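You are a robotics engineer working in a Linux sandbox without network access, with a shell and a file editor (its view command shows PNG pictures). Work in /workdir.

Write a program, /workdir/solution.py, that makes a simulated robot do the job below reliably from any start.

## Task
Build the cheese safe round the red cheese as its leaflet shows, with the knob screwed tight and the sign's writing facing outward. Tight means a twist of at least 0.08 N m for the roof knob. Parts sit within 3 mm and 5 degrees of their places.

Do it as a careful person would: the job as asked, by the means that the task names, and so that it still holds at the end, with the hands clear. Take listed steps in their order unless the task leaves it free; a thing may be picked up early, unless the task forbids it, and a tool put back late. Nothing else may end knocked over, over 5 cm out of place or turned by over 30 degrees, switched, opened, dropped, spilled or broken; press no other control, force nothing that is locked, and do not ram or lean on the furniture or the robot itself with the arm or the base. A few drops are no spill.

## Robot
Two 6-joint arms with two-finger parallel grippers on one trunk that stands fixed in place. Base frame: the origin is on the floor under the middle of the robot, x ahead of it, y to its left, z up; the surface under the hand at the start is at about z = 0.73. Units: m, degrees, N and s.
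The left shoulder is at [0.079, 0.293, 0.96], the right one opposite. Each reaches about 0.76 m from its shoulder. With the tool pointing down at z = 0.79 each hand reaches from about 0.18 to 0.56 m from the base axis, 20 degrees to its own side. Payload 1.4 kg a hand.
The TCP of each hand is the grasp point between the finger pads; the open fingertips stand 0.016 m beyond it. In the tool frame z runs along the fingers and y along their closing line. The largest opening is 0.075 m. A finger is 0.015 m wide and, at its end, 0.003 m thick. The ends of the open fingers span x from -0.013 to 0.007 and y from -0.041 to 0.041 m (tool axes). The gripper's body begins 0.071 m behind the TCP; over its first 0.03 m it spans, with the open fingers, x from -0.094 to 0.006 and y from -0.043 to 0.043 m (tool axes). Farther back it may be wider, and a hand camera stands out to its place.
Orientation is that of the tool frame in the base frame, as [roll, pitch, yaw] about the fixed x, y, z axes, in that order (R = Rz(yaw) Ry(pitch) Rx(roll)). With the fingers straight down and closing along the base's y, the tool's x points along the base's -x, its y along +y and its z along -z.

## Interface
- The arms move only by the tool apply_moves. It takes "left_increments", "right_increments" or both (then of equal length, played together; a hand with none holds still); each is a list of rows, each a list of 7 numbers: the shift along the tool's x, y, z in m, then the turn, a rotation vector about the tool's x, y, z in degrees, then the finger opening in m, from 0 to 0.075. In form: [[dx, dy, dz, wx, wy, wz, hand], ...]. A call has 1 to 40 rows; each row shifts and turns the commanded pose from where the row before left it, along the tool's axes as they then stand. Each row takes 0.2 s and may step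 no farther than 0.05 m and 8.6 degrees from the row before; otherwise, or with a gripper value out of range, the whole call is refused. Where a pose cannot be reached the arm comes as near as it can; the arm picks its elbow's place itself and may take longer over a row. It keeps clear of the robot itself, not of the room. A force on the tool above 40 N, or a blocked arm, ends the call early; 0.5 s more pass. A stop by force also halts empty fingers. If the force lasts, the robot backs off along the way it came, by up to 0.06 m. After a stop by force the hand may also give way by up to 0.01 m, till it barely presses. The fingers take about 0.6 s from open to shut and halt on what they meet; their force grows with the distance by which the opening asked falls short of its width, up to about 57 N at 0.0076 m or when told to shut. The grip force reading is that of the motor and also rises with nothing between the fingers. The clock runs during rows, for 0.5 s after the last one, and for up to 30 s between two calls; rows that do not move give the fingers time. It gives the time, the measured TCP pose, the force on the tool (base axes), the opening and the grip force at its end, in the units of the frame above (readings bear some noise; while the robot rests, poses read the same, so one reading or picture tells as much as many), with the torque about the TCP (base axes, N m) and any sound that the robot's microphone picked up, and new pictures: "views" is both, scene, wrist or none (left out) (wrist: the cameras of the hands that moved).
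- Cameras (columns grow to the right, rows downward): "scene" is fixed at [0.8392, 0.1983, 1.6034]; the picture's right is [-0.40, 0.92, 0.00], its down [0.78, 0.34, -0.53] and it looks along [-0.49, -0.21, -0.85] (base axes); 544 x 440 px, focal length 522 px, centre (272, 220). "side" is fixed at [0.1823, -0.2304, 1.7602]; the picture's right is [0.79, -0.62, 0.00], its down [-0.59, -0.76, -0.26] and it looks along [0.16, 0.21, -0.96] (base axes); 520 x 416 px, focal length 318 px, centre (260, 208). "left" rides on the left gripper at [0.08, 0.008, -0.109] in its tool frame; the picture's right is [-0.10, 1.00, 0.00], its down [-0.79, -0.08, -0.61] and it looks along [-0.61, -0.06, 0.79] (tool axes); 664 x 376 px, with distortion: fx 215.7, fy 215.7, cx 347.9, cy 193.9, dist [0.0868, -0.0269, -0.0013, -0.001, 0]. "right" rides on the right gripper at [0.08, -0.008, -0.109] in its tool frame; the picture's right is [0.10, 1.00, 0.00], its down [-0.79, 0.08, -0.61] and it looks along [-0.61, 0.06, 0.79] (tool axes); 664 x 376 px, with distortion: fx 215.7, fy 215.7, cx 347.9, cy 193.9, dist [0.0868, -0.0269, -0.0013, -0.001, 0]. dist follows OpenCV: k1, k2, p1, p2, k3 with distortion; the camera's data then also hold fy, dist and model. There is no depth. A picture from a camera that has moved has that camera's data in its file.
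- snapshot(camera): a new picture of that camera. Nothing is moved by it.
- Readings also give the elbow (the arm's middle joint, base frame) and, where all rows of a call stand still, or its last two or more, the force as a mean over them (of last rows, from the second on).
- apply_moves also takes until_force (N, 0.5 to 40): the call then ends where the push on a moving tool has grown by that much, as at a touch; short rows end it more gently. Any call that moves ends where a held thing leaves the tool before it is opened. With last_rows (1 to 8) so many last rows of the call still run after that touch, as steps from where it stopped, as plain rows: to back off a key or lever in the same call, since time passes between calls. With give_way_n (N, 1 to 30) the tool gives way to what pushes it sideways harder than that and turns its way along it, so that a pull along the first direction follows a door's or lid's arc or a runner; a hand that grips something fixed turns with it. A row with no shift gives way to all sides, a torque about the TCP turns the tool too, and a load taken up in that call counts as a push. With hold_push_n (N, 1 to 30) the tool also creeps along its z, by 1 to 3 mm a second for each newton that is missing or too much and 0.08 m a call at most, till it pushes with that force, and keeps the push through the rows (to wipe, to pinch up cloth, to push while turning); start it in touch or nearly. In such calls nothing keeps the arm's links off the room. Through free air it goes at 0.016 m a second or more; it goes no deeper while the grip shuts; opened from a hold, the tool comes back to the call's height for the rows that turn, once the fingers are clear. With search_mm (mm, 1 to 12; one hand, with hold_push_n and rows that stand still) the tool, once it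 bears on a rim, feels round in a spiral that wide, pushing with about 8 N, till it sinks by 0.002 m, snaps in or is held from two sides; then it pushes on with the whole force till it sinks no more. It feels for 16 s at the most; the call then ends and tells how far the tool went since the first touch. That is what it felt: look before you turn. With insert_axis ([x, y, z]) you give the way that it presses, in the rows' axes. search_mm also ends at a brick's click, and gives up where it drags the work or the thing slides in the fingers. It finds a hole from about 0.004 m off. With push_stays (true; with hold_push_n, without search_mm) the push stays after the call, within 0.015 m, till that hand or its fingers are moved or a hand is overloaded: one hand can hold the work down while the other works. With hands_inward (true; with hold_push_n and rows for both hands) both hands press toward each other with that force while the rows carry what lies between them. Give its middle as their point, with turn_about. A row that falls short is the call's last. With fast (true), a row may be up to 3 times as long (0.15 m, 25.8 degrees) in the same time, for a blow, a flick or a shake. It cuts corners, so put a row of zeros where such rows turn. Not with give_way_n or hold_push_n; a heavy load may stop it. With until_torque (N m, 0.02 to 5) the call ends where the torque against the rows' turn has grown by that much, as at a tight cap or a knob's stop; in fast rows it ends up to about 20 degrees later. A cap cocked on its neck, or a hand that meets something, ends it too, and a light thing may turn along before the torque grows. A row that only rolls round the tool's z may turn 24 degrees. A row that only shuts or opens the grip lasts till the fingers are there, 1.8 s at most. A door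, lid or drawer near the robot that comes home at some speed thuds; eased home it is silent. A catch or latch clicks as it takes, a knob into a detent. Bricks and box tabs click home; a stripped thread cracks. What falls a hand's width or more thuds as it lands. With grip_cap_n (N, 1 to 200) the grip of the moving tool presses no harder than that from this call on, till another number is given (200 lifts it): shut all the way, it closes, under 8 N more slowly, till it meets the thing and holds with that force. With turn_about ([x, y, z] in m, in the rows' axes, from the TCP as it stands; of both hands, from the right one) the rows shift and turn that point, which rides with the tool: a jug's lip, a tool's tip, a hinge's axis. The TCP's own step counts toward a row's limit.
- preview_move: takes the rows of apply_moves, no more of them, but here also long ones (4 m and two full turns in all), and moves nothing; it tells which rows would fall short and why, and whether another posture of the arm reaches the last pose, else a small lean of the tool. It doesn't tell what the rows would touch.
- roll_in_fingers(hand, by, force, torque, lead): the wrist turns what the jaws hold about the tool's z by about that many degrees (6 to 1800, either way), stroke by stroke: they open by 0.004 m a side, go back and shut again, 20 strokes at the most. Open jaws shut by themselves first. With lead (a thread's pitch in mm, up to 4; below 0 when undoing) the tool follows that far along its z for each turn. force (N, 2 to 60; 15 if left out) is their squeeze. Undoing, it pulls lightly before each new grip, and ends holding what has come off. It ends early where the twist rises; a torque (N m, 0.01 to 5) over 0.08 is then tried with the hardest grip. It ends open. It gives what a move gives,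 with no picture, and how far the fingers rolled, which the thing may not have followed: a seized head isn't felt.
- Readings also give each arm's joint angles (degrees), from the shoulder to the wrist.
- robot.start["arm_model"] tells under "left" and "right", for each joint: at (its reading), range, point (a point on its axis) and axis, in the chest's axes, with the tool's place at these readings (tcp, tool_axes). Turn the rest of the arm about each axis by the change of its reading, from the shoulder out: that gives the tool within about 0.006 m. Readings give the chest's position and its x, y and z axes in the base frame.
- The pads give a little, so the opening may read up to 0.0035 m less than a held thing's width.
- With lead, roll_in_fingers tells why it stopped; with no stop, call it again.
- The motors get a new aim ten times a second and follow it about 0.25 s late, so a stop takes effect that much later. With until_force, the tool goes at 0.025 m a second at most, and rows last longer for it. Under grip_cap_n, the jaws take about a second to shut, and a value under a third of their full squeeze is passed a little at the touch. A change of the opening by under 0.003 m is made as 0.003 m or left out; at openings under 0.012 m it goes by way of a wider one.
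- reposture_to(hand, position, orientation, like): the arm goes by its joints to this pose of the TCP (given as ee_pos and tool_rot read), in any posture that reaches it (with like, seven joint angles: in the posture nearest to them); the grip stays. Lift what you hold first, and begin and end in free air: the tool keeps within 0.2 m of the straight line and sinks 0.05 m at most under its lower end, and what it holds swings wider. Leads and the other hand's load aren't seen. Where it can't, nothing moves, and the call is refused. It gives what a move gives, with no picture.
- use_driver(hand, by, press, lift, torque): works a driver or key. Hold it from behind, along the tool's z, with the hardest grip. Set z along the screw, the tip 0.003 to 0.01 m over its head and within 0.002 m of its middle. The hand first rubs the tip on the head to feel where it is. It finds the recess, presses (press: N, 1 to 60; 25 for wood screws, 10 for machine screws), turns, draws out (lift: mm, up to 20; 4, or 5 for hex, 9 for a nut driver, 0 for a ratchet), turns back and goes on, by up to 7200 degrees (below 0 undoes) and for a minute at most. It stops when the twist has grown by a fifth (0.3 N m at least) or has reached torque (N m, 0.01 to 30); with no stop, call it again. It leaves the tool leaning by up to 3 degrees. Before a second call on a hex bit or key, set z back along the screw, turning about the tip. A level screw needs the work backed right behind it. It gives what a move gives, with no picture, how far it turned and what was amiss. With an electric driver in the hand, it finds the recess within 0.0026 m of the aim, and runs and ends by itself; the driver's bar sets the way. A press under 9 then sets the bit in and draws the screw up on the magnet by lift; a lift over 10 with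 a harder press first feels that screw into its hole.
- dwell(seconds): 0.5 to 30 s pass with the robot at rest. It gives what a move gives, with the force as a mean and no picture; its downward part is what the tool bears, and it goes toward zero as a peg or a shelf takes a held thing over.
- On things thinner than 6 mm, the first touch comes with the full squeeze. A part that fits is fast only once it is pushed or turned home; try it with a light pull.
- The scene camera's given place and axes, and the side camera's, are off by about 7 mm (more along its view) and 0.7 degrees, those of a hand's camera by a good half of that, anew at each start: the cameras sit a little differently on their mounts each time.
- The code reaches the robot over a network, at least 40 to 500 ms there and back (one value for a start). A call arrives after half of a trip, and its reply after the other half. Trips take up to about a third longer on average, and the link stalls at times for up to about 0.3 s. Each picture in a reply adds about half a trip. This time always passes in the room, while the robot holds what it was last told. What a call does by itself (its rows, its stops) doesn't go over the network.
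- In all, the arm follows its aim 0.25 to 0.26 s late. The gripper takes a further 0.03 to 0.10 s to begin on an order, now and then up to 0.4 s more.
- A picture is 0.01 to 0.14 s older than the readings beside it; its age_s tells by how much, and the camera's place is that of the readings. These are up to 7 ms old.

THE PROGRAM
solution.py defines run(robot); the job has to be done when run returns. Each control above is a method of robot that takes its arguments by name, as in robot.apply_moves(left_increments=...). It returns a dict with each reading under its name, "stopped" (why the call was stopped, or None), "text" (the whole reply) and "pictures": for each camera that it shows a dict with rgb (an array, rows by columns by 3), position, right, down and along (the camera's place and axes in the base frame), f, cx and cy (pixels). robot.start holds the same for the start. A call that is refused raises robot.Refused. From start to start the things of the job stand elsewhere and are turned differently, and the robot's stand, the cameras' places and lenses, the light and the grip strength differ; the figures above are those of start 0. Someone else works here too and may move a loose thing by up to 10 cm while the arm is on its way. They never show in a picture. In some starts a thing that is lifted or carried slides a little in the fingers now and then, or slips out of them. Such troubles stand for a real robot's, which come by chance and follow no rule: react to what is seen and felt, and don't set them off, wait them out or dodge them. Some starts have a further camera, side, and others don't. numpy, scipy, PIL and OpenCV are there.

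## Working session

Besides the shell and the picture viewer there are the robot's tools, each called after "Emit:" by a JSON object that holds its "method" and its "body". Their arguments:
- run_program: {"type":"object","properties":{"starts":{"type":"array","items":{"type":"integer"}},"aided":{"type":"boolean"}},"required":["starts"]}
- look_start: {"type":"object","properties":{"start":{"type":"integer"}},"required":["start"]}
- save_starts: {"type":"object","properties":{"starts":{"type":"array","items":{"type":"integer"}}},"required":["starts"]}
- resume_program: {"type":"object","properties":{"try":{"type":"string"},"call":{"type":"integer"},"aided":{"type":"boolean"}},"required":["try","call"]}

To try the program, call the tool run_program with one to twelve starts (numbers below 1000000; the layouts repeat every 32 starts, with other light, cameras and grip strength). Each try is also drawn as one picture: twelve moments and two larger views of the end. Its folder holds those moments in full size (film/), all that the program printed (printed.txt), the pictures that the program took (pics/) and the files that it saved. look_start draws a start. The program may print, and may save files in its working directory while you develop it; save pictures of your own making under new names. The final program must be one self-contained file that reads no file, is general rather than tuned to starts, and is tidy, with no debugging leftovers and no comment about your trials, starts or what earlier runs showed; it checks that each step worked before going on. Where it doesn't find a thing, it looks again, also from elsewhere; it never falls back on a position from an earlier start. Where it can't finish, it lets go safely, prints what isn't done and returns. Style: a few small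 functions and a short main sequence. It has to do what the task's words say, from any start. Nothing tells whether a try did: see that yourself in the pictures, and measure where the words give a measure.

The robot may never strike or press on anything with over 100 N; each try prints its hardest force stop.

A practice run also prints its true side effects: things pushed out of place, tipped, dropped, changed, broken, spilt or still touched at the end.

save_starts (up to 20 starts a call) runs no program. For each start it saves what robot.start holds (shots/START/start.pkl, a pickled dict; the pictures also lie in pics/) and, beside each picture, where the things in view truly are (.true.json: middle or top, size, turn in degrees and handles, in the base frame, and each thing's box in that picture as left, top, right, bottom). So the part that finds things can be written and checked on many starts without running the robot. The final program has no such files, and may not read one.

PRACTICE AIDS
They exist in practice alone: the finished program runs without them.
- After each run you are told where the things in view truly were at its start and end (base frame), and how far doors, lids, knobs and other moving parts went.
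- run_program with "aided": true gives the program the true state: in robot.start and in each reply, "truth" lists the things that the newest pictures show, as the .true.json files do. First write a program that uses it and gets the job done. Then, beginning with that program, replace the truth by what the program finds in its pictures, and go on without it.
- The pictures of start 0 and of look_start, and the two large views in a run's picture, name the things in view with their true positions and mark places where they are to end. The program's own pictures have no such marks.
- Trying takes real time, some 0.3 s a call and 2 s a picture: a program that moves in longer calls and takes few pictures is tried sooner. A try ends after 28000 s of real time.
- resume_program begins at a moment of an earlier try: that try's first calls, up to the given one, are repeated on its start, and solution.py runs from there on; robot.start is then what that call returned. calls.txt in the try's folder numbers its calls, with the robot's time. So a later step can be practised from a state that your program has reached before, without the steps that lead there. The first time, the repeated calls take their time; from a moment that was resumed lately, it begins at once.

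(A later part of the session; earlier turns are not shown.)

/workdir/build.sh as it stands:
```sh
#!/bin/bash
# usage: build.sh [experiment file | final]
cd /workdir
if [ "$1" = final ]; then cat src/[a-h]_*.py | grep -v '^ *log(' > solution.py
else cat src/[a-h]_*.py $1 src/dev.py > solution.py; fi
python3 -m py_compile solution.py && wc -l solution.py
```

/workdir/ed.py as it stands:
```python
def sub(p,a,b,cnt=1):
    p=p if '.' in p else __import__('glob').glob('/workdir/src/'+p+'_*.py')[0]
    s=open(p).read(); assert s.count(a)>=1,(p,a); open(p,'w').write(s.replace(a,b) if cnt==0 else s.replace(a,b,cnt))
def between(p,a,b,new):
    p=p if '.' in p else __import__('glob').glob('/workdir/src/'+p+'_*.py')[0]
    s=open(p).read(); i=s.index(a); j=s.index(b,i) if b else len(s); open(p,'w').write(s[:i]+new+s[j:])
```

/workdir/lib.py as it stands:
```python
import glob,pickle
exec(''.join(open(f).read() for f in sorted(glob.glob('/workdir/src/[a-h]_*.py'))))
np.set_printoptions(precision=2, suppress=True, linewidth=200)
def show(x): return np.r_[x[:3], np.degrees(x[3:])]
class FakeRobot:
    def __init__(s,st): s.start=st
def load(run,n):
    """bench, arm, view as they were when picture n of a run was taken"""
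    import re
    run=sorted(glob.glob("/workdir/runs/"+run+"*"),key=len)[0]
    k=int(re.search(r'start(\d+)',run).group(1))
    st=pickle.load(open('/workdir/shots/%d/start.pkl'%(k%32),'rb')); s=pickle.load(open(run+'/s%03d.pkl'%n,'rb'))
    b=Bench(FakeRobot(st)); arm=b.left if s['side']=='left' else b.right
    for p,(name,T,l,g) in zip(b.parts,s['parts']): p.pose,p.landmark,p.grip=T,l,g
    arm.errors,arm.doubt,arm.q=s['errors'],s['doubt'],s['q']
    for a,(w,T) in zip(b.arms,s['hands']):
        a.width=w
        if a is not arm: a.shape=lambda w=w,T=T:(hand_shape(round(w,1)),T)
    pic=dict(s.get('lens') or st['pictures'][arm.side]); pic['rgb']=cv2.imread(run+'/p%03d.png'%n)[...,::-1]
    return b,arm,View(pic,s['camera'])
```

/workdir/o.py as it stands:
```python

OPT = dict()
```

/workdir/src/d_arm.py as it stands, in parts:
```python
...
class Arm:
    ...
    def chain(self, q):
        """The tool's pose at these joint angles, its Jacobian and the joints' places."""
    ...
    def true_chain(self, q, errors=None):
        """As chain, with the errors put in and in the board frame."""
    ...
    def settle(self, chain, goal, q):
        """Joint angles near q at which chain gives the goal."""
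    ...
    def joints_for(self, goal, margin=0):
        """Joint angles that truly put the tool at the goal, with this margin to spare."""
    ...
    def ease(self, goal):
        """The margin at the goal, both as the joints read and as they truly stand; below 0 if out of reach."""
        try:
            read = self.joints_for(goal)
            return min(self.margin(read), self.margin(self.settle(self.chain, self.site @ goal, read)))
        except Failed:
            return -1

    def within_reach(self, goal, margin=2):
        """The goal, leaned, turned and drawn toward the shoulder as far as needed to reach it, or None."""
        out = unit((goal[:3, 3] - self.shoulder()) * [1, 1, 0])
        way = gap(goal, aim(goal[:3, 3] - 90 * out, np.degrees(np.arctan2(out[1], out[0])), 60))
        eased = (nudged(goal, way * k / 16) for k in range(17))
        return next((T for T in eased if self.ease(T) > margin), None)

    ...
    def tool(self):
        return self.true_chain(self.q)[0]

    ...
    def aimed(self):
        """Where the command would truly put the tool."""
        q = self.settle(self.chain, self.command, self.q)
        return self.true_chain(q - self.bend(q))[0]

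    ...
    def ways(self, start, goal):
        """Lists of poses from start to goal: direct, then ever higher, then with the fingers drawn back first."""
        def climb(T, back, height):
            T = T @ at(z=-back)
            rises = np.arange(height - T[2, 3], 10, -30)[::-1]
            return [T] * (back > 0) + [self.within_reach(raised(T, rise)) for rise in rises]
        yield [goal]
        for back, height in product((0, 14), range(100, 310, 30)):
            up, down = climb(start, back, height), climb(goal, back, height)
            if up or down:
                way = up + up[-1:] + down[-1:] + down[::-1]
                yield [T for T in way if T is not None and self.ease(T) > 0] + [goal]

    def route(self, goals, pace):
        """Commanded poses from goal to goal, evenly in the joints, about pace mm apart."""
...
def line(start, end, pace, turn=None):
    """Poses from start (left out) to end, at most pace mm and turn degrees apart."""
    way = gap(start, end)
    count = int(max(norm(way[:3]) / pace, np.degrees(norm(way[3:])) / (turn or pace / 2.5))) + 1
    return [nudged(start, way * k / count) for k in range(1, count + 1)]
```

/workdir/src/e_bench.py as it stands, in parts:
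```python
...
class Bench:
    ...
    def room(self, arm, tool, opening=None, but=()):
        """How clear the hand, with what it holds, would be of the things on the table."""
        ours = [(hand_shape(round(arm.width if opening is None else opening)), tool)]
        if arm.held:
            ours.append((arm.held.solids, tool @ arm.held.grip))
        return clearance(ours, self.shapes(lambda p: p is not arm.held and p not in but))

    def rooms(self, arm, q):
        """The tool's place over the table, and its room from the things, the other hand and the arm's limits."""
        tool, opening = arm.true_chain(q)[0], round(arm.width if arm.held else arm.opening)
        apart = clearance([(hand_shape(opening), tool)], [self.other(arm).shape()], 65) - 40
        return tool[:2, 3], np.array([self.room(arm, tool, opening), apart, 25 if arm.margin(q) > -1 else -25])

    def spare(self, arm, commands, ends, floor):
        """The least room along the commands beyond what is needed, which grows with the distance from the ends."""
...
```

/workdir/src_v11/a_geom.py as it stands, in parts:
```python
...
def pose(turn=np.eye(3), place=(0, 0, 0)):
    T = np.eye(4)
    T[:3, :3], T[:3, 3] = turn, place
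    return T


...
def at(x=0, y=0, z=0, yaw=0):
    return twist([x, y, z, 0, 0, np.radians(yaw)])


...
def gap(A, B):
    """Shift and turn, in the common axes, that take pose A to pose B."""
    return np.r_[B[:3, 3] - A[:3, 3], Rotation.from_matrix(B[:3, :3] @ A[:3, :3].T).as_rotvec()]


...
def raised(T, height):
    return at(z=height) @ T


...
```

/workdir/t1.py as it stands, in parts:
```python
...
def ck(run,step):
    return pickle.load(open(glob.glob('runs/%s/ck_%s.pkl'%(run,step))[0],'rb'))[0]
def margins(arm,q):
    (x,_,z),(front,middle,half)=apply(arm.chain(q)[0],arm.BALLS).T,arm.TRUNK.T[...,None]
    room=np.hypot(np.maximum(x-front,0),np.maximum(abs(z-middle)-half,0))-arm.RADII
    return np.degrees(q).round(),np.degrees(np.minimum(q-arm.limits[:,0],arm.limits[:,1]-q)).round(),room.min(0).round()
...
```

```bash
cd /workdir && export OMP_NUM_THREADS=1 && python3 - <<'E'
from ed import *
between('d','    def ways(self','    def route(','''    def ways(self, start, goal):
        """Lists of poses from start to goal: direct, ever higher, with the fingers drawn back first, round a corner."""
        def climb(T, back, height):
            T = T @ at(z=-back)
            rises = np.arange(height - T[2, 3], 10, -30)[::-1]
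            return [T] * (back > 0) + [self.within_reach(raised(T, rise)) for rise in rises]
        yield [goal]
        for back, height in product((0, 14), range(100, 310, 30)):
            up, down = climb(start, back, height), climb(goal, back, height)
            if up or down:
                way = up + up[-1:] + down[-1:] + down[::-1]
                yield [T for T in way if T is not None and self.ease(T) > 0] + [goal]
        x, y, z = gap(goal, start)[:3]
        for corner in (at(x, 0, max(z, 0)) @ goal, at(0, y, max(z, 0)) @ goal):
            if self.ease(corner) > 0:
                yield [corner, goal]

''')
E
cat > t4.py <<'E'
from lib import *
import lib
lib.__dict__['log']=print
from t1 import ck
E
head -20 t1.py
```

```text
from lib import *
import lib,sys
lib.log=lambda *a:0
import types,sys as S
m=types.ModuleType('<run_path>'); m.__dict__.update(lib.__dict__); S.modules['<run_path>']=m
def ck(run,step):
    return pickle.load(open(glob.glob('runs/%s/ck_%s.pkl'%(run,step))[0],'rb'))[0]
def margins(arm,q):
    (x,_,z),(front,middle,half)=apply(arm.chain(q)[0],arm.BALLS).T,arm.TRUNK.T[...,None]
    room=np.hypot(np.maximum(x-front,0),np.maximum(abs(z-middle)-half,0))-arm.RADII
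    return np.degrees(q).round(),np.degrees(np.minimum(q-arm.limits[:,0],arm.limits[:,1]-q)).round(),room.min(0).round()
if __name__=='__main__':
  for run in sys.argv[1:]:
    b=ck(run,'sign'); print(run,np.degrees(b.left.limits).round().tolist())
    for arm in b.arms:
      for lean in (40,45,50,55,65):
        for rise in (0,39):
            T=raised(b.base.pose@at(-89,0,18)@aim((0,0,37),0,lean)@at(z=-8),rise)
            try: q=arm.joints_for(T,-50); print(arm.side,lean,rise,*margins(arm,q),'ease %.0f'%arm.ease(T),'room %.0f'%b.room(arm,T,71,[b.sign]))
            except Failed as e: print(arm.side,lean,rise,e)
```

```bash
cd /workdir && export OMP_NUM_THREADS=1 && cat > t4.py <<'E'
from t1 import *
import lib
lib.log=print
b=ck('036_start124','sign'); b2,_,_=load('036_start124',133)
for p,q in zip(b.parts,b2.parts): p.pose=q.pose
arm=b.right; s=pickle.load(open('runs/036_start124/s133.pkl','rb')); arm.errors,arm.q=s['errors'],s['q']; arm.width=50.9
arm.command=arm.chain(arm.q)[0]; arm.held=b.sign; b.sign.grip=inv(arm.tool())@b.sign.pose
b.left.shape=b2.left.shape
goal=raised(b.base.pose@at(-89,0,18),39)@inv(b.sign.grip)
end=arm.joints_for(goal); ends=[b.rooms(arm,q) for q in (arm.q,end)]
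print(ends)
for way in arm.ways(arm.aimed(),goal):
    c=arm.route(way,32); print(len(way),len(c),b.spare(arm,c,ends,-50))
E
python3 t4.py
```

```text
[(array([-38.34, 248.  ]), array([11.1, 25. , 25. ])), (array([-95.15,  -1.29]), array([ 6.61, 25.  , 25.  ]))]
1 12 -50
3 14 -50
6 18 -50
8 21 -50
10 24 -50
12 28 -50
14 32 -50
16 36 -50
4 15 -50
5 16 -50
8 22 -50
10 25 -50
12 29 -50
14 33 -50
16 37 -50
2 13 -50
2 13 -50
```

```bash
cd /workdir && export OMP_NUM_THREADS=1 && cat >> t4.py <<'E'
ws=list(arm.ways(arm.aimed(),goal))
for way in (ws[0],ws[2],ws[-2],ws[-1]):
    q=arm.q; print('way')
    for c in arm.route(way,32):
        q=arm.settle(arm.chain,c,q); pl,room=b.rooms(arm,q); print('  ',pl.round(),arm.true_chain(q)[0][2,3].round(),room.round(),margins(arm,q)[1:],)
E
python3 t4.py | tail -62
```

```text
2 13 -50
2 13 -50
way
   [-36. 230.] 87.0 [15. 25. 25.] (array([112.,  73.,  67.,  78.,  45.,  66.]), array([ 67.,  96., 156.]))
   [-36. 210.] 91.0 [19. 25. 25.] (array([113.,  77.,  73.,  81.,  46.,  67.]), array([ 68.,  97., 157.]))
   [-36. 190.] 95.0 [23. 25. 25.] (array([115.,  80.,  73.,  84.,  46.,  68.]), array([ 67.,  97., 157.]))
   [-38. 170.] 98.0 [25. 25. 25.] (array([116.,  84.,  67.,  87.,  47.,  70.]), array([ 66.,  95., 156.]))
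   [-41. 149.] 100.0 [19. 25. 25.] (array([117.,  88.,  62.,  85.,  48.,  71.]), array([ 63.,  92., 154.]))
   [-45. 128.] 102.0 [ 0. 25. 25.] (array([119.,  91.,  56.,  82.,  49.,  73.]), array([ 60.,  88., 150.]))
   [-50. 106.] 103.0 [-6. 25. 25.] (array([120.,  95.,  50.,  79.,  49.,  74.]), array([ 54.,  83., 146.]))
   [-57.  85.] 104.0 [-8. 25. 25.] (array([121.,  98.,  44.,  76.,  50.,  75.]), array([ 48.,  76., 139.]))
   [-64.  63.] 104.0 [-6. 25. 25.] (array([123., 102.,  39.,  73.,  51.,  77.]), array([ 41.,  68., 132.]))
   [-73.  42.] 103.0 [-8. 25. 25.] (array([124., 100.,  33.,  70.,  52.,  78.]), array([ 32.,  58., 123.]))
   [-83.  20.] 102.0 [-4. 25. 25.] (array([125.,  97.,  27.,  66.,  52.,  79.]), array([ 22.,  48., 112.]))
   [-94.  -1.] 100.0 [ 6. 25. 25.] (array([126.,  93.,  21.,  63.,  53.,  81.]), array([ 11.,  36., 101.]))
way
   [-38. 248.] 102.0 [25. 25. 25.] (array([111.,  72.,  60.,  72.,  44.,  64.]), array([ 64.,  94., 156.]))
   [-38. 248.] 132.0 [25. 25. 25.] (array([111.,  75.,  58.,  67.,  44.,  65.]), array([ 67.,  94., 164.]))
   [-38. 248.] 132.0 [25. 25. 25.] (array([111.,  75.,  58.,  67.,  44.,  65.]), array([ 67.,  94., 164.]))
   [-37. 229.] 136.0 [25. 25. 25.] (array([112.,  79.,  64.,  70.,  45.,  66.]), array([ 70.,  97., 167.]))
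   [-36. 210.] 140.0 [25. 25. 25.] (array([113.,  82.,  70.,  73.,  46.,  67.]), array([ 72.,  98., 169.]))
   [-37. 190.] 143.0 [25. 25. 25.] (array([115.,  86.,  76.,  75.,  46.,  69.]), array([ 72.,  98., 170.]))
   [-39. 169.] 146.0 [25. 25. 25.] (array([116.,  90.,  71.,  78.,  47.,  70.]), array([ 71.,  96., 168.]))
   [-42. 148.] 147.0 [25. 25. 25.] (array([117.,  94.,  65.,  81.,  48.,  71.]), array([ 69.,  93., 165.]))
   [-46. 127.] 148.0 [13. 25. 25.] (array([119.,  98.,  59.,  84.,  49.,  73.]), array([ 65.,  89., 161.]))
   [-51. 105.] 147.0 [-3. 25. 25.] (array([120., 102.,  53.,  87.,  49.,  74.]), array([ 60.,  84., 156.]))
   [-58.  84.] 146.0 [-5. 25. 25.] (array([121., 101.,  47.,  86.,  50.,  75.]), array([ 54.,  77., 149.]))
   [-65.  62.] 144.0 [-6. 25. 25.] (array([123.,  97.,  42.,  83.,  51.,  77.]), array([ 46.,  68., 142.]))
   [-74.  41.] 141.0 [-7. 25. 25.] (array([124.,  93.,  36.,  80.,  52.,  78.]), array([ 36.,  59., 133.]))
   [-84.  20.] 136.0 [-6. 25. 25.] (array([125.,  89.,  30.,  77.,  52.,  79.]), array([ 26.,  48., 123.]))
   [-94.  -1.] 131.0 [-1. 25. 25.] (array([127.,  85.,  24.,  74.,  53.,  81.]), array([ 14.,  37., 111.]))
   [-94.  -1.] 131.0 [-1. 25. 25.] (array([127.,  85.,  24.,  74.,  53.,  81.]), array([ 14.,  37., 111.]))
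   [-94.  -0.] 115.0 [ 1. 25. 25.] (array([127.,  89.,  23.,  69.,  53.,  81.]), array([ 12.,  37., 106.]))
   [-94.  -1.] 100.0 [ 6. 25. 25.] (array([126.,  93.,  21.,  63.,  53.,  81.]), array([ 11.,  36., 101.]))
way
   [-30. 227.] 86.0 [14. 25. 25.] (array([113.,  73.,  67.,  79.,  46.,  67.]), array([ 73., 103., 162.]))
   [-23. 206.] 88.0 [16. 25. 25.] (array([115.,  76.,  73.,  82.,  47.,  69.]), array([ 80., 110., 170.]))
   [-18. 183.] 90.0 [19. 25. 25.] (array([117.,  79.,  74.,  86.,  48.,  71.]), array([ 86., 116., 175.]))
   [-15. 160.] 93.0 [21. 25. 25.] (array([120.,  83.,  68.,  86.,  50.,  73.]), array([ 90., 120., 180.]))
   [-13. 137.] 94.0 [ 7. 25. 25.] (array([122.,  86.,  63.,  82.,  51.,  75.]), array([ 92., 122., 182.]))
   [-13. 114.] 96.0 [-11.  25.  25.] (array([124.,  89.,  57.,  79.,  52.,  77.]), array([ 92., 122., 182.]))
   [-15.  91.] 97.0 [-9. 25. 25.] (array([126.,  92.,  52.,  75.,  54.,  79.]), array([ 91., 120., 181.]))
   [-18.  67.] 98.0 [-10.  25.  25.] (array([128.,  95.,  46.,  71.,  55.,  82.]), array([ 88., 116., 178.]))
   [-23.  44.] 99.0 [-10.  25.  25.] (array([131.,  99.,  41.,  67.,  56.,  84.]), array([ 83., 110., 173.]))
   [-30.  22.] 100.0 [-8. 25. 25.] (array([133., 102.,  35.,  63.,  58.,  86.]), array([ 77., 102., 166.]))
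   [-38.  -1.] 100.0 [-6. 25. 25.] (array([135., 101.,  30.,  60.,  59.,  88.]), array([ 69.,  93., 157.]))
   [-67.   1.] 100.0 [-7. 25. 25.] (array([131.,  97.,  25.,  61.,  56.,  84.]), array([ 39.,  64., 129.]))
   [-94.  -1.] 100.0 [ 6. 25. 25.] (array([126.,  93.,  21.,  63.,  53.,  81.]), array([ 11.,  36., 101.]))
way
   [-67. 249.] 91.0 [20. 25. 25.] (array([107.,  73.,  64.,  72.,  42.,  60.]), array([ 35.,  64., 125.]))
   [-94. 248.] 100.0 [25. 25. 25.] (array([104.,  75.,  67.,  69.,  40.,  56.]), array([ 7., 35., 98.]))
   [-87. 227.] 102.0 [25. 25. 25.] (array([106.,  79.,  73.,  73.,  41.,  58.]), array([ 15.,  44., 107.]))
   [-80. 206.] 103.0 [25. 25. 25.] (array([108.,  82.,  73.,  77.,  42.,  60.]), array([ 22.,  51., 114.]))
   [-76. 184.] 104.0 [25. 25. 25.] (array([110.,  86.,  67.,  81.,  44.,  62.]), array([ 27.,  57., 120.]))
   [-72. 162.] 105.0 [25. 25. 25.] (array([112.,  89.,  62.,  85.,  45.,  65.]), array([ 31.,  60., 123.]))
   [-71. 139.] 105.0 [18. 25. 25.] (array([114.,  92.,  56.,  87.,  46.,  67.]), array([ 33.,  62., 125.]))
   [-71. 115.] 105.0 [-4. 25. 25.] (array([116.,  96.,  50.,  83.,  47.,  69.]), array([ 33.,  62., 126.]))
   [-72.  92.] 105.0 [-8. 25. 25.] (array([118.,  99.,  44.,  79.,  48.,  72.]), array([ 32.,  61., 124.]))
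   [-75.  68.] 104.0 [-7. 25. 25.] (array([120., 103.,  39.,  75.,  50.,  74.]), array([ 29.,  57., 121.]))
   [-80.  45.] 103.0 [-5. 25. 25.] (array([122., 100.,  33.,  71.,  51.,  76.]), array([ 25.,  52., 116.]))
   [-86.  22.] 102.0 [-2. 25. 25.] (array([124.,  97.,  27.,  67.,  52.,  78.]), array([ 19.,  45., 109.]))
   [-94.  -1.] 100.0 [ 6. 25. 25.] (array([126.,  93.,  21.,  63.,  53.,  81.]), array([ 11.,  36., 101.]))
```

```bash
cd /workdir && grep -H 'grip sign' runs/036_*/dev.log runs/035_*/dev.log | cut -c6-; grep -A25 'grip sign right' runs/036_start24/dev.log runs/036_start120/dev.log | grep travel
```

```text
036_start109/dev.log:[671] grip sign
036_start109/dev.log:[671] grip sign left [ 0.  0. 38.] lean 45 head -90 -90 merit 23
036_start109/dev.log:[701] grip sign left [-6.  0. 42.] lean 50 head -0 -0 merit 29
036_start120/dev.log:[566] grip sign
036_start120/dev.log:[566] grip sign left [ 0.  0. 38.] lean 50 head -90 -90 merit 25
036_start120/dev.log:[595] grip sign left [-6.  0. 42.] lean 50 head 1 -1 merit 27
036_start124/dev.log:[541] grip sign
036_start124/dev.log:[541] grip sign left [ 0.  0. 38.] lean 50 head -90 -90 merit 25
036_start124/dev.log:[571] grip sign right [-7.  0. 42.] lean 55 head 0 -0 merit 22
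036_start124/dev.log:[613] grip sign right [-6.  0. 42.] lean 50 head 0 -0 merit 20
036_start128/dev.log:[607] grip sign
036_start128/dev.log:[607] grip sign left [ 0.  0. 38.] lean 30 head -90 -90 merit 23
036_start128/dev.log:[635] grip sign left [-6.  0. 42.] lean 50 head 0 -0 merit 30
036_start24/dev.log:[557] grip sign
036_start24/dev.log:[557] grip sign left [ 0.  0. 38.] lean 50 head -90 -90 merit 25
036_start24/dev.log:[586] grip sign left [-6.  0. 42.] lean 50 head 1 -0 merit 27
036_start45/dev.log:[593] grip sign
036_start45/dev.log:[593] grip sign left [ 0.  0. 38.] lean 50 head -90 -90 merit 25
036_start45/dev.log:[623] grip sign left [-6.  0. 42.] lean 50 head 0 -1 merit 29
036_start48/dev.log:[634] grip sign left [-6.  0. 42.] lean 50 head -0 -1 merit 26
035_start109/dev.log:[641] grip sign
035_start109/dev.log:[641] grip sign left [ 0.  0. 38.] lean 5 head -90 -90 merit 24
035_start109/dev.log:[685] grip sign left [-6.  0. 42.] lean 50 head -1 -1 merit 29
035_start109/dev.log:[708] grip sign left [-6.  0. 42.] lean 50 head -0 -1 merit 25
035_start109/dev.log:[731] grip sign left [-6.  0. 42.] lean 50 head 0 -2 merit 21
035_start109/dev.log:[754] grip sign right [-6.  0. 42.] lean 50 head 1 -1 merit 29
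035_start109/dev.log:[777] grip sign left [-6.  0. 42.] lean 50 head 1 -0 merit 17
035_start109/dev.log:[800] grip sign right [-6.  0. 42.] lean 50 head 1 -1 merit 25
035_start109/dev.log:[823] grip sign left [-6.  0. 42.] lean 50 head 1 -0 merit 13
035_start112/dev.log:[749] grip sign left [-6.  0. 42.] lean 50 head -0 -2 merit 25
035_start120/dev.log:[598] grip sign
035_start120/dev.log:[598] grip sign left [ 0.  0. 38.] lean 5 head -90 -90 merit 25
035_start120/dev.log:[633] grip sign left [-7.  0. 42.] lean 55 head 1 -0 merit 27
035_start124/dev.log:[609] grip sign
035_start124/dev.log:[609] grip sign left [ 0.  0. 38.] lean 5 head -90 -90 merit 25
035_start124/dev.log:[626] grip sign
035_start124/dev.log:[627] grip sign left [ 0.  0. 38.] lean 50 head -90 -90 merit 25
035_start124/dev.log:[663] grip sign left [-6.  0. 42.] lean 50 head 1 -0 merit 19
035_start128/dev.log:[593] grip sign
035_start128/dev.log:[593] grip sign left [ 0.  0. 38.] lean 5 head -90 -90 merit 25
035_start128/dev.log:[636] grip sign left [-6.  0. 42.] lean 50 head 0 0 merit 29
```

```bash
cd /workdir && export OMP_NUM_THREADS=1 && grep -E '^\[(61[3-9]|62[0-9]|63[0-9])\] (right|travel)' runs/036_start124/dev.log | cut -c1-140; python3 - <<'E'
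from ed import *
sub('d',"""                yield [corner, goal]""","""                yield [corner] + line(corner, goal, 50)""")
E
sed -i 's/for way in (ws\[0\],ws\[2\],ws\[-2\],ws\[-1\])/for way in (ws[-1],)/' t4.py; python3 t4.py | tail -22
```

```text
[613] travel left spare 0.0 11
[615] travel right spare 0.0 26
[616] right 26 rows  tool [-34.03 253.05  99.34] lag [0.71 1.91 4.18] F [-0.2  1.3  1.8] w 71.0 t 1339.3
[617] right 1 rows {'views': 'wrist'} tool [-34.03 252.95  99.34] lag [0.71 1.81 4.18] F [-0.1  0.4  1.1] w 71.0 t 1340.2
[618] right 6 rows  tool [-33.77 253.12  59.13] lag [3.23 0.3  4.06] F [-3.4 -5.2  2. ] w 71.0 t 1342.7
[619] right 9 rows  tool [-37.16 252.66  54.78] lag [-0.29 -0.1  -0.47] F [-0.9 -1.2  1.3] w 71.0 t 1345.2
[620] right 1 rows {'views': 'wrist'} tool [-36.78 252.36  55.  ] lag [ 0.11 -0.4  -0.27] F [-1.1 -1.7  0. ] w 71.0 t 1346.1
[621] right 3 rows {'grip_cap_n': 200} tool [-37.11 253.34  54.52] lag [ 0.11 -0.1  -0.27] F [-0.9 -1.5  0.1] w 51.1 t 1348.0
[622] right 1 rows {'views': 'wrist'} tool [-37.07 253.27  54.57] lag [ 0.11 -0.1  -0.27] F [-1.  -0.6  0. ] w 51.1 t 1348.9
[623] right 6 rows  tool [-38.51 250.48  82.19] lag [-1.25 -2.57 -7.86] F [ 0.  -0.3 -1.3] w 51.1 t 1351.1
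[624] right 1 rows {'views': 'wrist'} tool [-38.47 250.43  82.14] lag [-1.25 -2.57 -7.96] F [-0.1 -0.2 -0.8] w 51.1 t 1352.0
[624] travel right spare 0.0 25
[625] right 25 rows  tool [-95.2    2.87 101.03] lag [-0.45  1.2   1.21] F [-1.   0.4  2.1] w 51.1 t 1361.0
[626] right 1 rows  tool [-94.77   2.16  98.66] lag [0.04 0.15 0.13] F [-0.8  1.1  2. ] w 51.1 t 1361.9
[627] right 9 rows  tool [-95.62   1.34  96.72] lag [-0.9  -0.61 -1.84] F [-0.2  0.3  0. ] w 51.1 t 1364.5
[628] right 1 rows {'views': 'wrist'} tool [-95.61   1.22  96.75] lag [-0.9  -0.71 -1.84] F [-0.5  1.2 -0.7] w 51.1 t 1365.4
[630] right 13 rows  tool [-93.95   7.79  89.65] lag [ 0.5  -0.56  1.01] F [1.7 1.7 0.6] w 51.1 t 1372.0
[631] right 2 rows  tool [-96.16   7.26  84.22] lag [ 0.09 -0.76  0.75] F [-0.2  0.2  1.2] w 51.1 t 1373.1
[632] right 2 rows  tool [-95.64   7.    79.21] lag [-0.02 -1.41  0.66] F [-0.7 -0.5  2. ] w 51.1 t 1374.3
[633] right 2 rows  tool [-94.11   9.54  76.07] lag [1.49 0.49 2.68] F [ 0.2 -0.8  2.2] w 51.1 t 1375.4
[634] right 2 rows  tool [-91.85  10.1   75.74] lag [3.84 1.01 7.43] F [-1.1 -1.8  4.8] w 51.1 t 1376.5
[635] right 16 rows  tool [-94.9    1.28  82.41] lag [-0.52 -0.04  0.23] F [-0.1  0.   1.1] w 51.1 t 1380.4
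[636] right 2 rows  tool [-95.59   0.73  77.61] lag [-0.36 -0.06  0.53] F [1.  0.2 0.3] w 51.1 t 1381.5
[637] right 2 rows  tool [-95.55   0.8   71.67] lag [-0.17  0.15 -0.39] F [-0.8 -0.1  1.4] w 51.1 t 1382.7
[638] right 2 rows  tool [-95.27   0.37  67.08] lag [ 0.11 -0.33  0.12] F [-1.2 -0.5  3. ] w 51.1 t 1383.8
[639] right 2 rows  tool [-95.58   1.04  60.11] lag [-0.15  0.32  0.6 ] F [-0.3  0.   1.6] w 51.1 t 1384.9
10 25 -50
12 29 -50
14 33 -50
16 37 -50
3 13 -50
6 15 -50
way
   [-67. 249.] 91.0 [20. 25. 25.] (array([107.,  73.,  64.,  72.,  42.,  60.]), array([ 35.,  64., 125.]))
   [-94. 248.] 100.0 [25. 25. 25.] (array([104.,  75.,  67.,  69.,  40.,  56.]), array([ 7., 35., 98.]))
   [-94. 232.] 100.0 [25. 25. 25.] (array([105.,  78.,  72.,  73.,  41.,  57.]), array([ 8., 36., 99.]))
   [-94. 215.] 100.0 [25. 25. 25.] (array([106.,  81.,  74.,  76.,  41.,  58.]), array([ 8., 36., 99.]))
   [-94. 198.] 100.0 [25. 25. 25.] (array([107.,  84.,  69.,  79.,  41.,  59.]), array([ 8., 35., 99.]))
   [-94. 182.] 100.0 [25. 25. 25.] (array([108.,  87.,  64.,  82.,  42.,  60.]), array([  9.,  36., 100.]))
   [-94. 165.] 100.0 [25. 25. 25.] (array([109.,  89.,  60.,  85.,  42.,  62.]), array([  9.,  36., 100.]))
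   [-94. 149.] 100.0 [25. 25. 25.] (array([110.,  92.,  55.,  88.,  43.,  63.]), array([ 8., 35., 99.]))
   [-94. 132.] 100.0 [18. 25. 25.] (array([111.,  94.,  51.,  85.,  44.,  65.]), array([  9.,  36., 100.]))
   [-94. 115.] 100.0 [ 7. 25. 25.] (array([113.,  97.,  47.,  82.,  44.,  66.]), array([ 10.,  36., 100.]))
   [-94.  99.] 100.0 [ 6. 25. 25.] (array([114.,  99.,  43.,  79.,  45.,  68.]), array([ 9., 36., 99.]))
   [-93.  74.] 100.0 [ 4. 25. 25.] (array([117., 103.,  37.,  75.,  47.,  71.]), array([ 10.,  37., 101.]))
   [-94.  49.] 100.0 [ 5. 25. 25.] (array([119., 100.,  31.,  71.,  48.,  74.]), array([ 10.,  36., 100.]))
   [-93.  24.] 100.0 [ 4. 25. 25.] (array([123.,  97.,  26.,  67.,  51.,  77.]), array([ 12.,  37., 102.]))
   [-94.  -1.] 100.0 [ 6. 25. 25.] (array([126.,  93.,  21.,  63.,  53.,  81.]), array([ 11.,  36., 101.]))
```

```bash
cd /workdir && export OMP_NUM_THREADS=1 && python3 - <<'E'
from ed import *
between('d','        x, y, z = gap(goal, start)[:3]','    def route(','\n')
sub('d','direct, ever higher, with the fingers drawn back first, round a corner.','direct, then ever higher, then with the fingers drawn back first.')
sub('d','product((0, 14), range(100, 310, 30))','product((0, 14, 8), range(100, 310, 30))')
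E
sed -i 's/for way in (ws\[-1\],)/for way in (ws[11],ws[18])/' t4.py; python3 t4.py; diff src/d_arm.py src_v11/d_arm.py
```

```text
[(array([-38.34, 248.  ]), array([11.1, 25. , 25. ])), (array([-95.15,  -1.29]), array([ 6.61, 25.  , 25.  ]))]
1 12 -50
3 14 -50
6 18 -50
8 21 -50
10 24 -50
12 28 -50
14 32 -50
16 36 -50
4 15 -50
5 16 -50
8 22 -50
10 25 -50
12 29 -50
14 33 -50
16 37 -50
6 17 -50
8 20 -50
10 23 -50
12 26 -1.3044791985106352
14 30 -1.3044791985108812
16 34 -1.304479198510676
18 38 -1.3044791985109745
way
   [-50. 248.] 91.0 [19. 25. 25.] (array([110.,  72.,  62.,  73.,  44.,  63.]), array([ 53.,  82., 143.]))
   [-50. 248.] 102.0 [25. 25. 25.] (array([110.,  73.,  62.,  71.,  44.,  63.]), array([ 53.,  82., 145.]))
   [-50. 248.] 132.0 [25. 25. 25.] (array([110.,  76.,  60.,  66.,  44.,  63.]), array([ 56.,  83., 153.]))
   [-50. 248.] 162.0 [25. 25. 25.] (array([110.,  78.,  56.,  61.,  44.,  63.]), array([ 67.,  88., 156.]))
   [-50. 248.] 192.0 [25. 25. 25.] (array([110.,  80.,  52.,  55.,  44.,  63.]), array([ 69.,  99., 156.]))
   [-50. 248.] 192.0 [25. 25. 25.] (array([110.,  80.,  52.,  55.,  44.,  63.]), array([ 69.,  99., 156.]))
   [-49. 229.] 199.0 [25. 25. 25.] (array([111.,  84.,  58.,  57.,  44.,  64.]), array([ 70., 104., 157.]))
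   [-49. 208.] 206.0 [25. 25. 25.] (array([112.,  89.,  64.,  59.,  45.,  66.]), array([ 70., 107., 158.]))
   [-50. 188.] 211.0 [25. 25. 25.] (array([113.,  93.,  69.,  61.,  46.,  67.]), array([ 69., 109., 157.]))
   [-52. 167.] 215.0 [25. 25. 25.] (array([115.,  97.,  75.,  64.,  46.,  68.]), array([ 67., 109., 155.]))
   [-56. 145.] 217.0 [25. 25. 25.] (array([116., 102.,  71.,  66.,  47.,  70.]), array([ 64., 107., 151.]))
   [-60. 124.] 218.0 [25. 25. 25.] (array([117., 100.,  66.,  68.,  48.,  71.]), array([ 60., 104., 147.]))
   [-66. 102.] 217.0 [25. 25. 25.] (array([118.,  95.,  60.,  70.,  48.,  72.]), array([ 55.,  99., 141.]))
   [-72.  81.] 215.0 [25. 25. 25.] (array([120.,  91.,  54.,  72.,  49.,  74.]), array([ 48.,  92., 135.]))
   [-80.  60.] 211.0 [25. 25. 25.] (array([121.,  86.,  49.,  75.,  50.,  75.]), array([ 41.,  83., 128.]))
   [-88.  39.] 206.0 [23. 25. 25.] (array([122.,  82.,  43.,  77.,  50.,  76.]), array([ 33.,  73., 119.]))
   [-96.  19.] 199.0 [16. 25. 25.] (array([123.,  77.,  37.,  79.,  51.,  78.]), array([ 25.,  61., 111.]))
   [-106.   -1.] 191.0 [16. 25. 25.] (array([125.,  73.,  32.,  81.,  52.,  79.]), array([ 15.,  48., 101.]))
   [-106.   -1.] 191.0 [16. 25. 25.] (array([125.,  73.,  32.,  81.,  52.,  79.]), array([ 15.,  48., 101.]))
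   [-105.   -0.] 176.0 [16. 25. 25.] (array([125.,  75.,  29.,  86.,  52.,  79.]), array([ 16.,  39., 101.]))
   [-106.   -1.] 161.0 [12. 25. 25.] (array([125.,  77.,  27.,  86.,  52.,  79.]), array([ 15.,  32., 101.]))
   [-101.    1.] 145.0 [ 5. 25. 25.] (array([125.,  81.,  26.,  80.,  52.,  79.]), array([ 14.,  31., 105.]))
   [-98.   2.] 130.0 [ 3. 25. 25.] (array([126.,  85.,  24.,  75.,  52.,  80.]), array([ 10.,  33., 107.]))
   [-96.   1.] 114.0 [ 3. 25. 25.] (array([126.,  89.,  23.,  69.,  53.,  80.]), array([ 10.,  35., 104.]))
   [-94.  -1.] 100.0 [ 6. 25. 25.] (array([126.,  93.,  21.,  63.,  53.,  81.]), array([ 11.,  36., 101.]))
way
   [-45. 248.] 88.0 [16. 25. 25.] (array([110.,  71.,  62.,  74.,  44.,  64.]), array([ 58.,  87., 147.]))
   [-45. 248.] 102.0 [25. 25. 25.] (array([110.,  72.,  61.,  71.,  44.,  64.]), array([ 58.,  87., 149.]))
   [-45. 248.] 132.0 [25. 25. 25.] (array([110.,  75.,  59.,  66.,  44.,  64.]), array([ 60.,  88., 157.]))
   [-45. 248.] 162.0 [25. 25. 25.] (array([110.,  78.,  56.,  61.,  44.,  64.]), array([ 71.,  93., 161.]))
   [-45. 248.] 192.0 [25. 25. 25.] (array([110.,  79.,  52.,  55.,  44.,  64.]), array([ 74., 104., 161.]))
   [-45. 248.] 192.0 [25. 25. 25.] (array([110.,  79.,  52.,  55.,  44.,  64.]), array([ 74., 104., 161.]))
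   [-44. 228.] 199.0 [25. 25. 25.] (array([112.,  84.,  57.,  57.,  45.,  65.]), array([ 75., 108., 163.]))
   [-44. 208.] 206.0 [25. 25. 25.] (array([113.,  88.,  63.,  60.,  45.,  66.]), array([ 76., 111., 163.]))
   [-45. 188.] 210.0 [25. 25. 25.] (array([114.,  92.,  69.,  62.,  46.,  68.]), array([ 75., 113., 162.]))
   [-47. 167.] 214.0 [25. 25. 25.] (array([115.,  97.,  74.,  64.,  47.,  69.]), array([ 73., 113., 160.]))
   [-50. 145.] 216.0 [25. 25. 25.] (array([117., 101.,  72.,  66.,  47.,  71.]), array([ 70., 111., 157.]))
   [-55. 124.] 217.0 [25. 25. 25.] (array([118., 100.,  66.,  69.,  48.,  72.]), array([ 65., 108., 152.]))
   [-60. 102.] 217.0 [25. 25. 25.] (array([119.,  96.,  60.,  71.,  49.,  73.]), array([ 60., 103., 147.]))
   [-67.  81.] 215.0 [25. 25. 25.] (array([120.,  91.,  55.,  73.,  50.,  75.]), array([ 54.,  96., 140.]))
   [-74.  60.] 211.0 [25. 25. 25.] (array([122.,  87.,  49.,  75.,  50.,  76.]), array([ 47.,  87., 133.]))
   [-82.  39.] 206.0 [23. 25. 25.] (array([123.,  83.,  43.,  78.,  51.,  77.]), array([ 39.,  77., 125.]))
   [-91.  19.] 199.0 [16. 25. 25.] (array([124.,  78.,  38.,  80.,  52.,  79.]), array([ 30.,  65., 116.]))
   [-101.   -1.] 191.0 [12. 25. 25.] (array([126.,  74.,  32.,  82.,  52.,  80.]), array([ 20.,  52., 106.]))
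   [-101.   -1.] 191.0 [12. 25. 25.] (array([126.,  74.,  32.,  82.,  52.,  80.]), array([ 20.,  52., 106.]))
   [-100.   -0.] 176.0 [11. 25. 25.] (array([126.,  76.,  30.,  87.,  52.,  80.]), array([ 21.,  44., 106.]))
   [-101.   -1.] 161.0 [10. 25. 25.] (array([125.,  78.,  27.,  85.,  52.,  80.]), array([ 20.,  36., 106.]))
   [-100.   -0.] 146.0 [ 4. 25. 25.] (array([125.,  81.,  25.,  80.,  52.,  80.]), array([ 15.,  32., 106.]))
   [-101.   -1.] 131.0 [ 5. 25. 25.] (array([125.,  84.,  24.,  75.,  52.,  80.]), array([  7.,  30., 105.]))
   [-100.   -0.] 118.0 [ 7. 25. 25.] (array([125.,  88.,  22.,  70.,  52.,  80.]), array([  5.,  30., 100.]))
   [-101.   -1.] 104.0 [ 9. 25. 25.] (array([125.,  91.,  21.,  66.,  52.,  80.]), array([ 5., 30., 96.]))
   [-94.  -1.] 100.0 [ 6. 25. 25.] (array([126.,  93.,  21.,  63.,  53.,  81.]), array([ 11.,  36., 101.]))
212c212
<         for back, height in product((0, 14, 8), range(100, 310, 30)):
---
>         for back, height in product((0, 14), range(100, 310, 30)):
251c251
<         """Comes to rest in free air, which also tells where the robot's command lies, as is needed after a stop."""
---
>         """Comes to rest at the command, in free air; after a stop this tells where the robot's command lies."""
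253,254c253,255
<         miss = gap(self.command, self.chain(self.q + self.bend(self.q))[0])
<         self.command, self.in_step = nudged(self.command, miss * (.2 if self.in_step else 1)), True
---
>         expected = self.chain(self.q + self.bend(self.q))[0]
>         if not self.in_step or norm(gap(self.command, expected)[:3]) > 3:
>             self.command, self.in_step = expected, True
```

```bash
cd /workdir && ./build.sh o.py
```

```text
1609 solution.py
```

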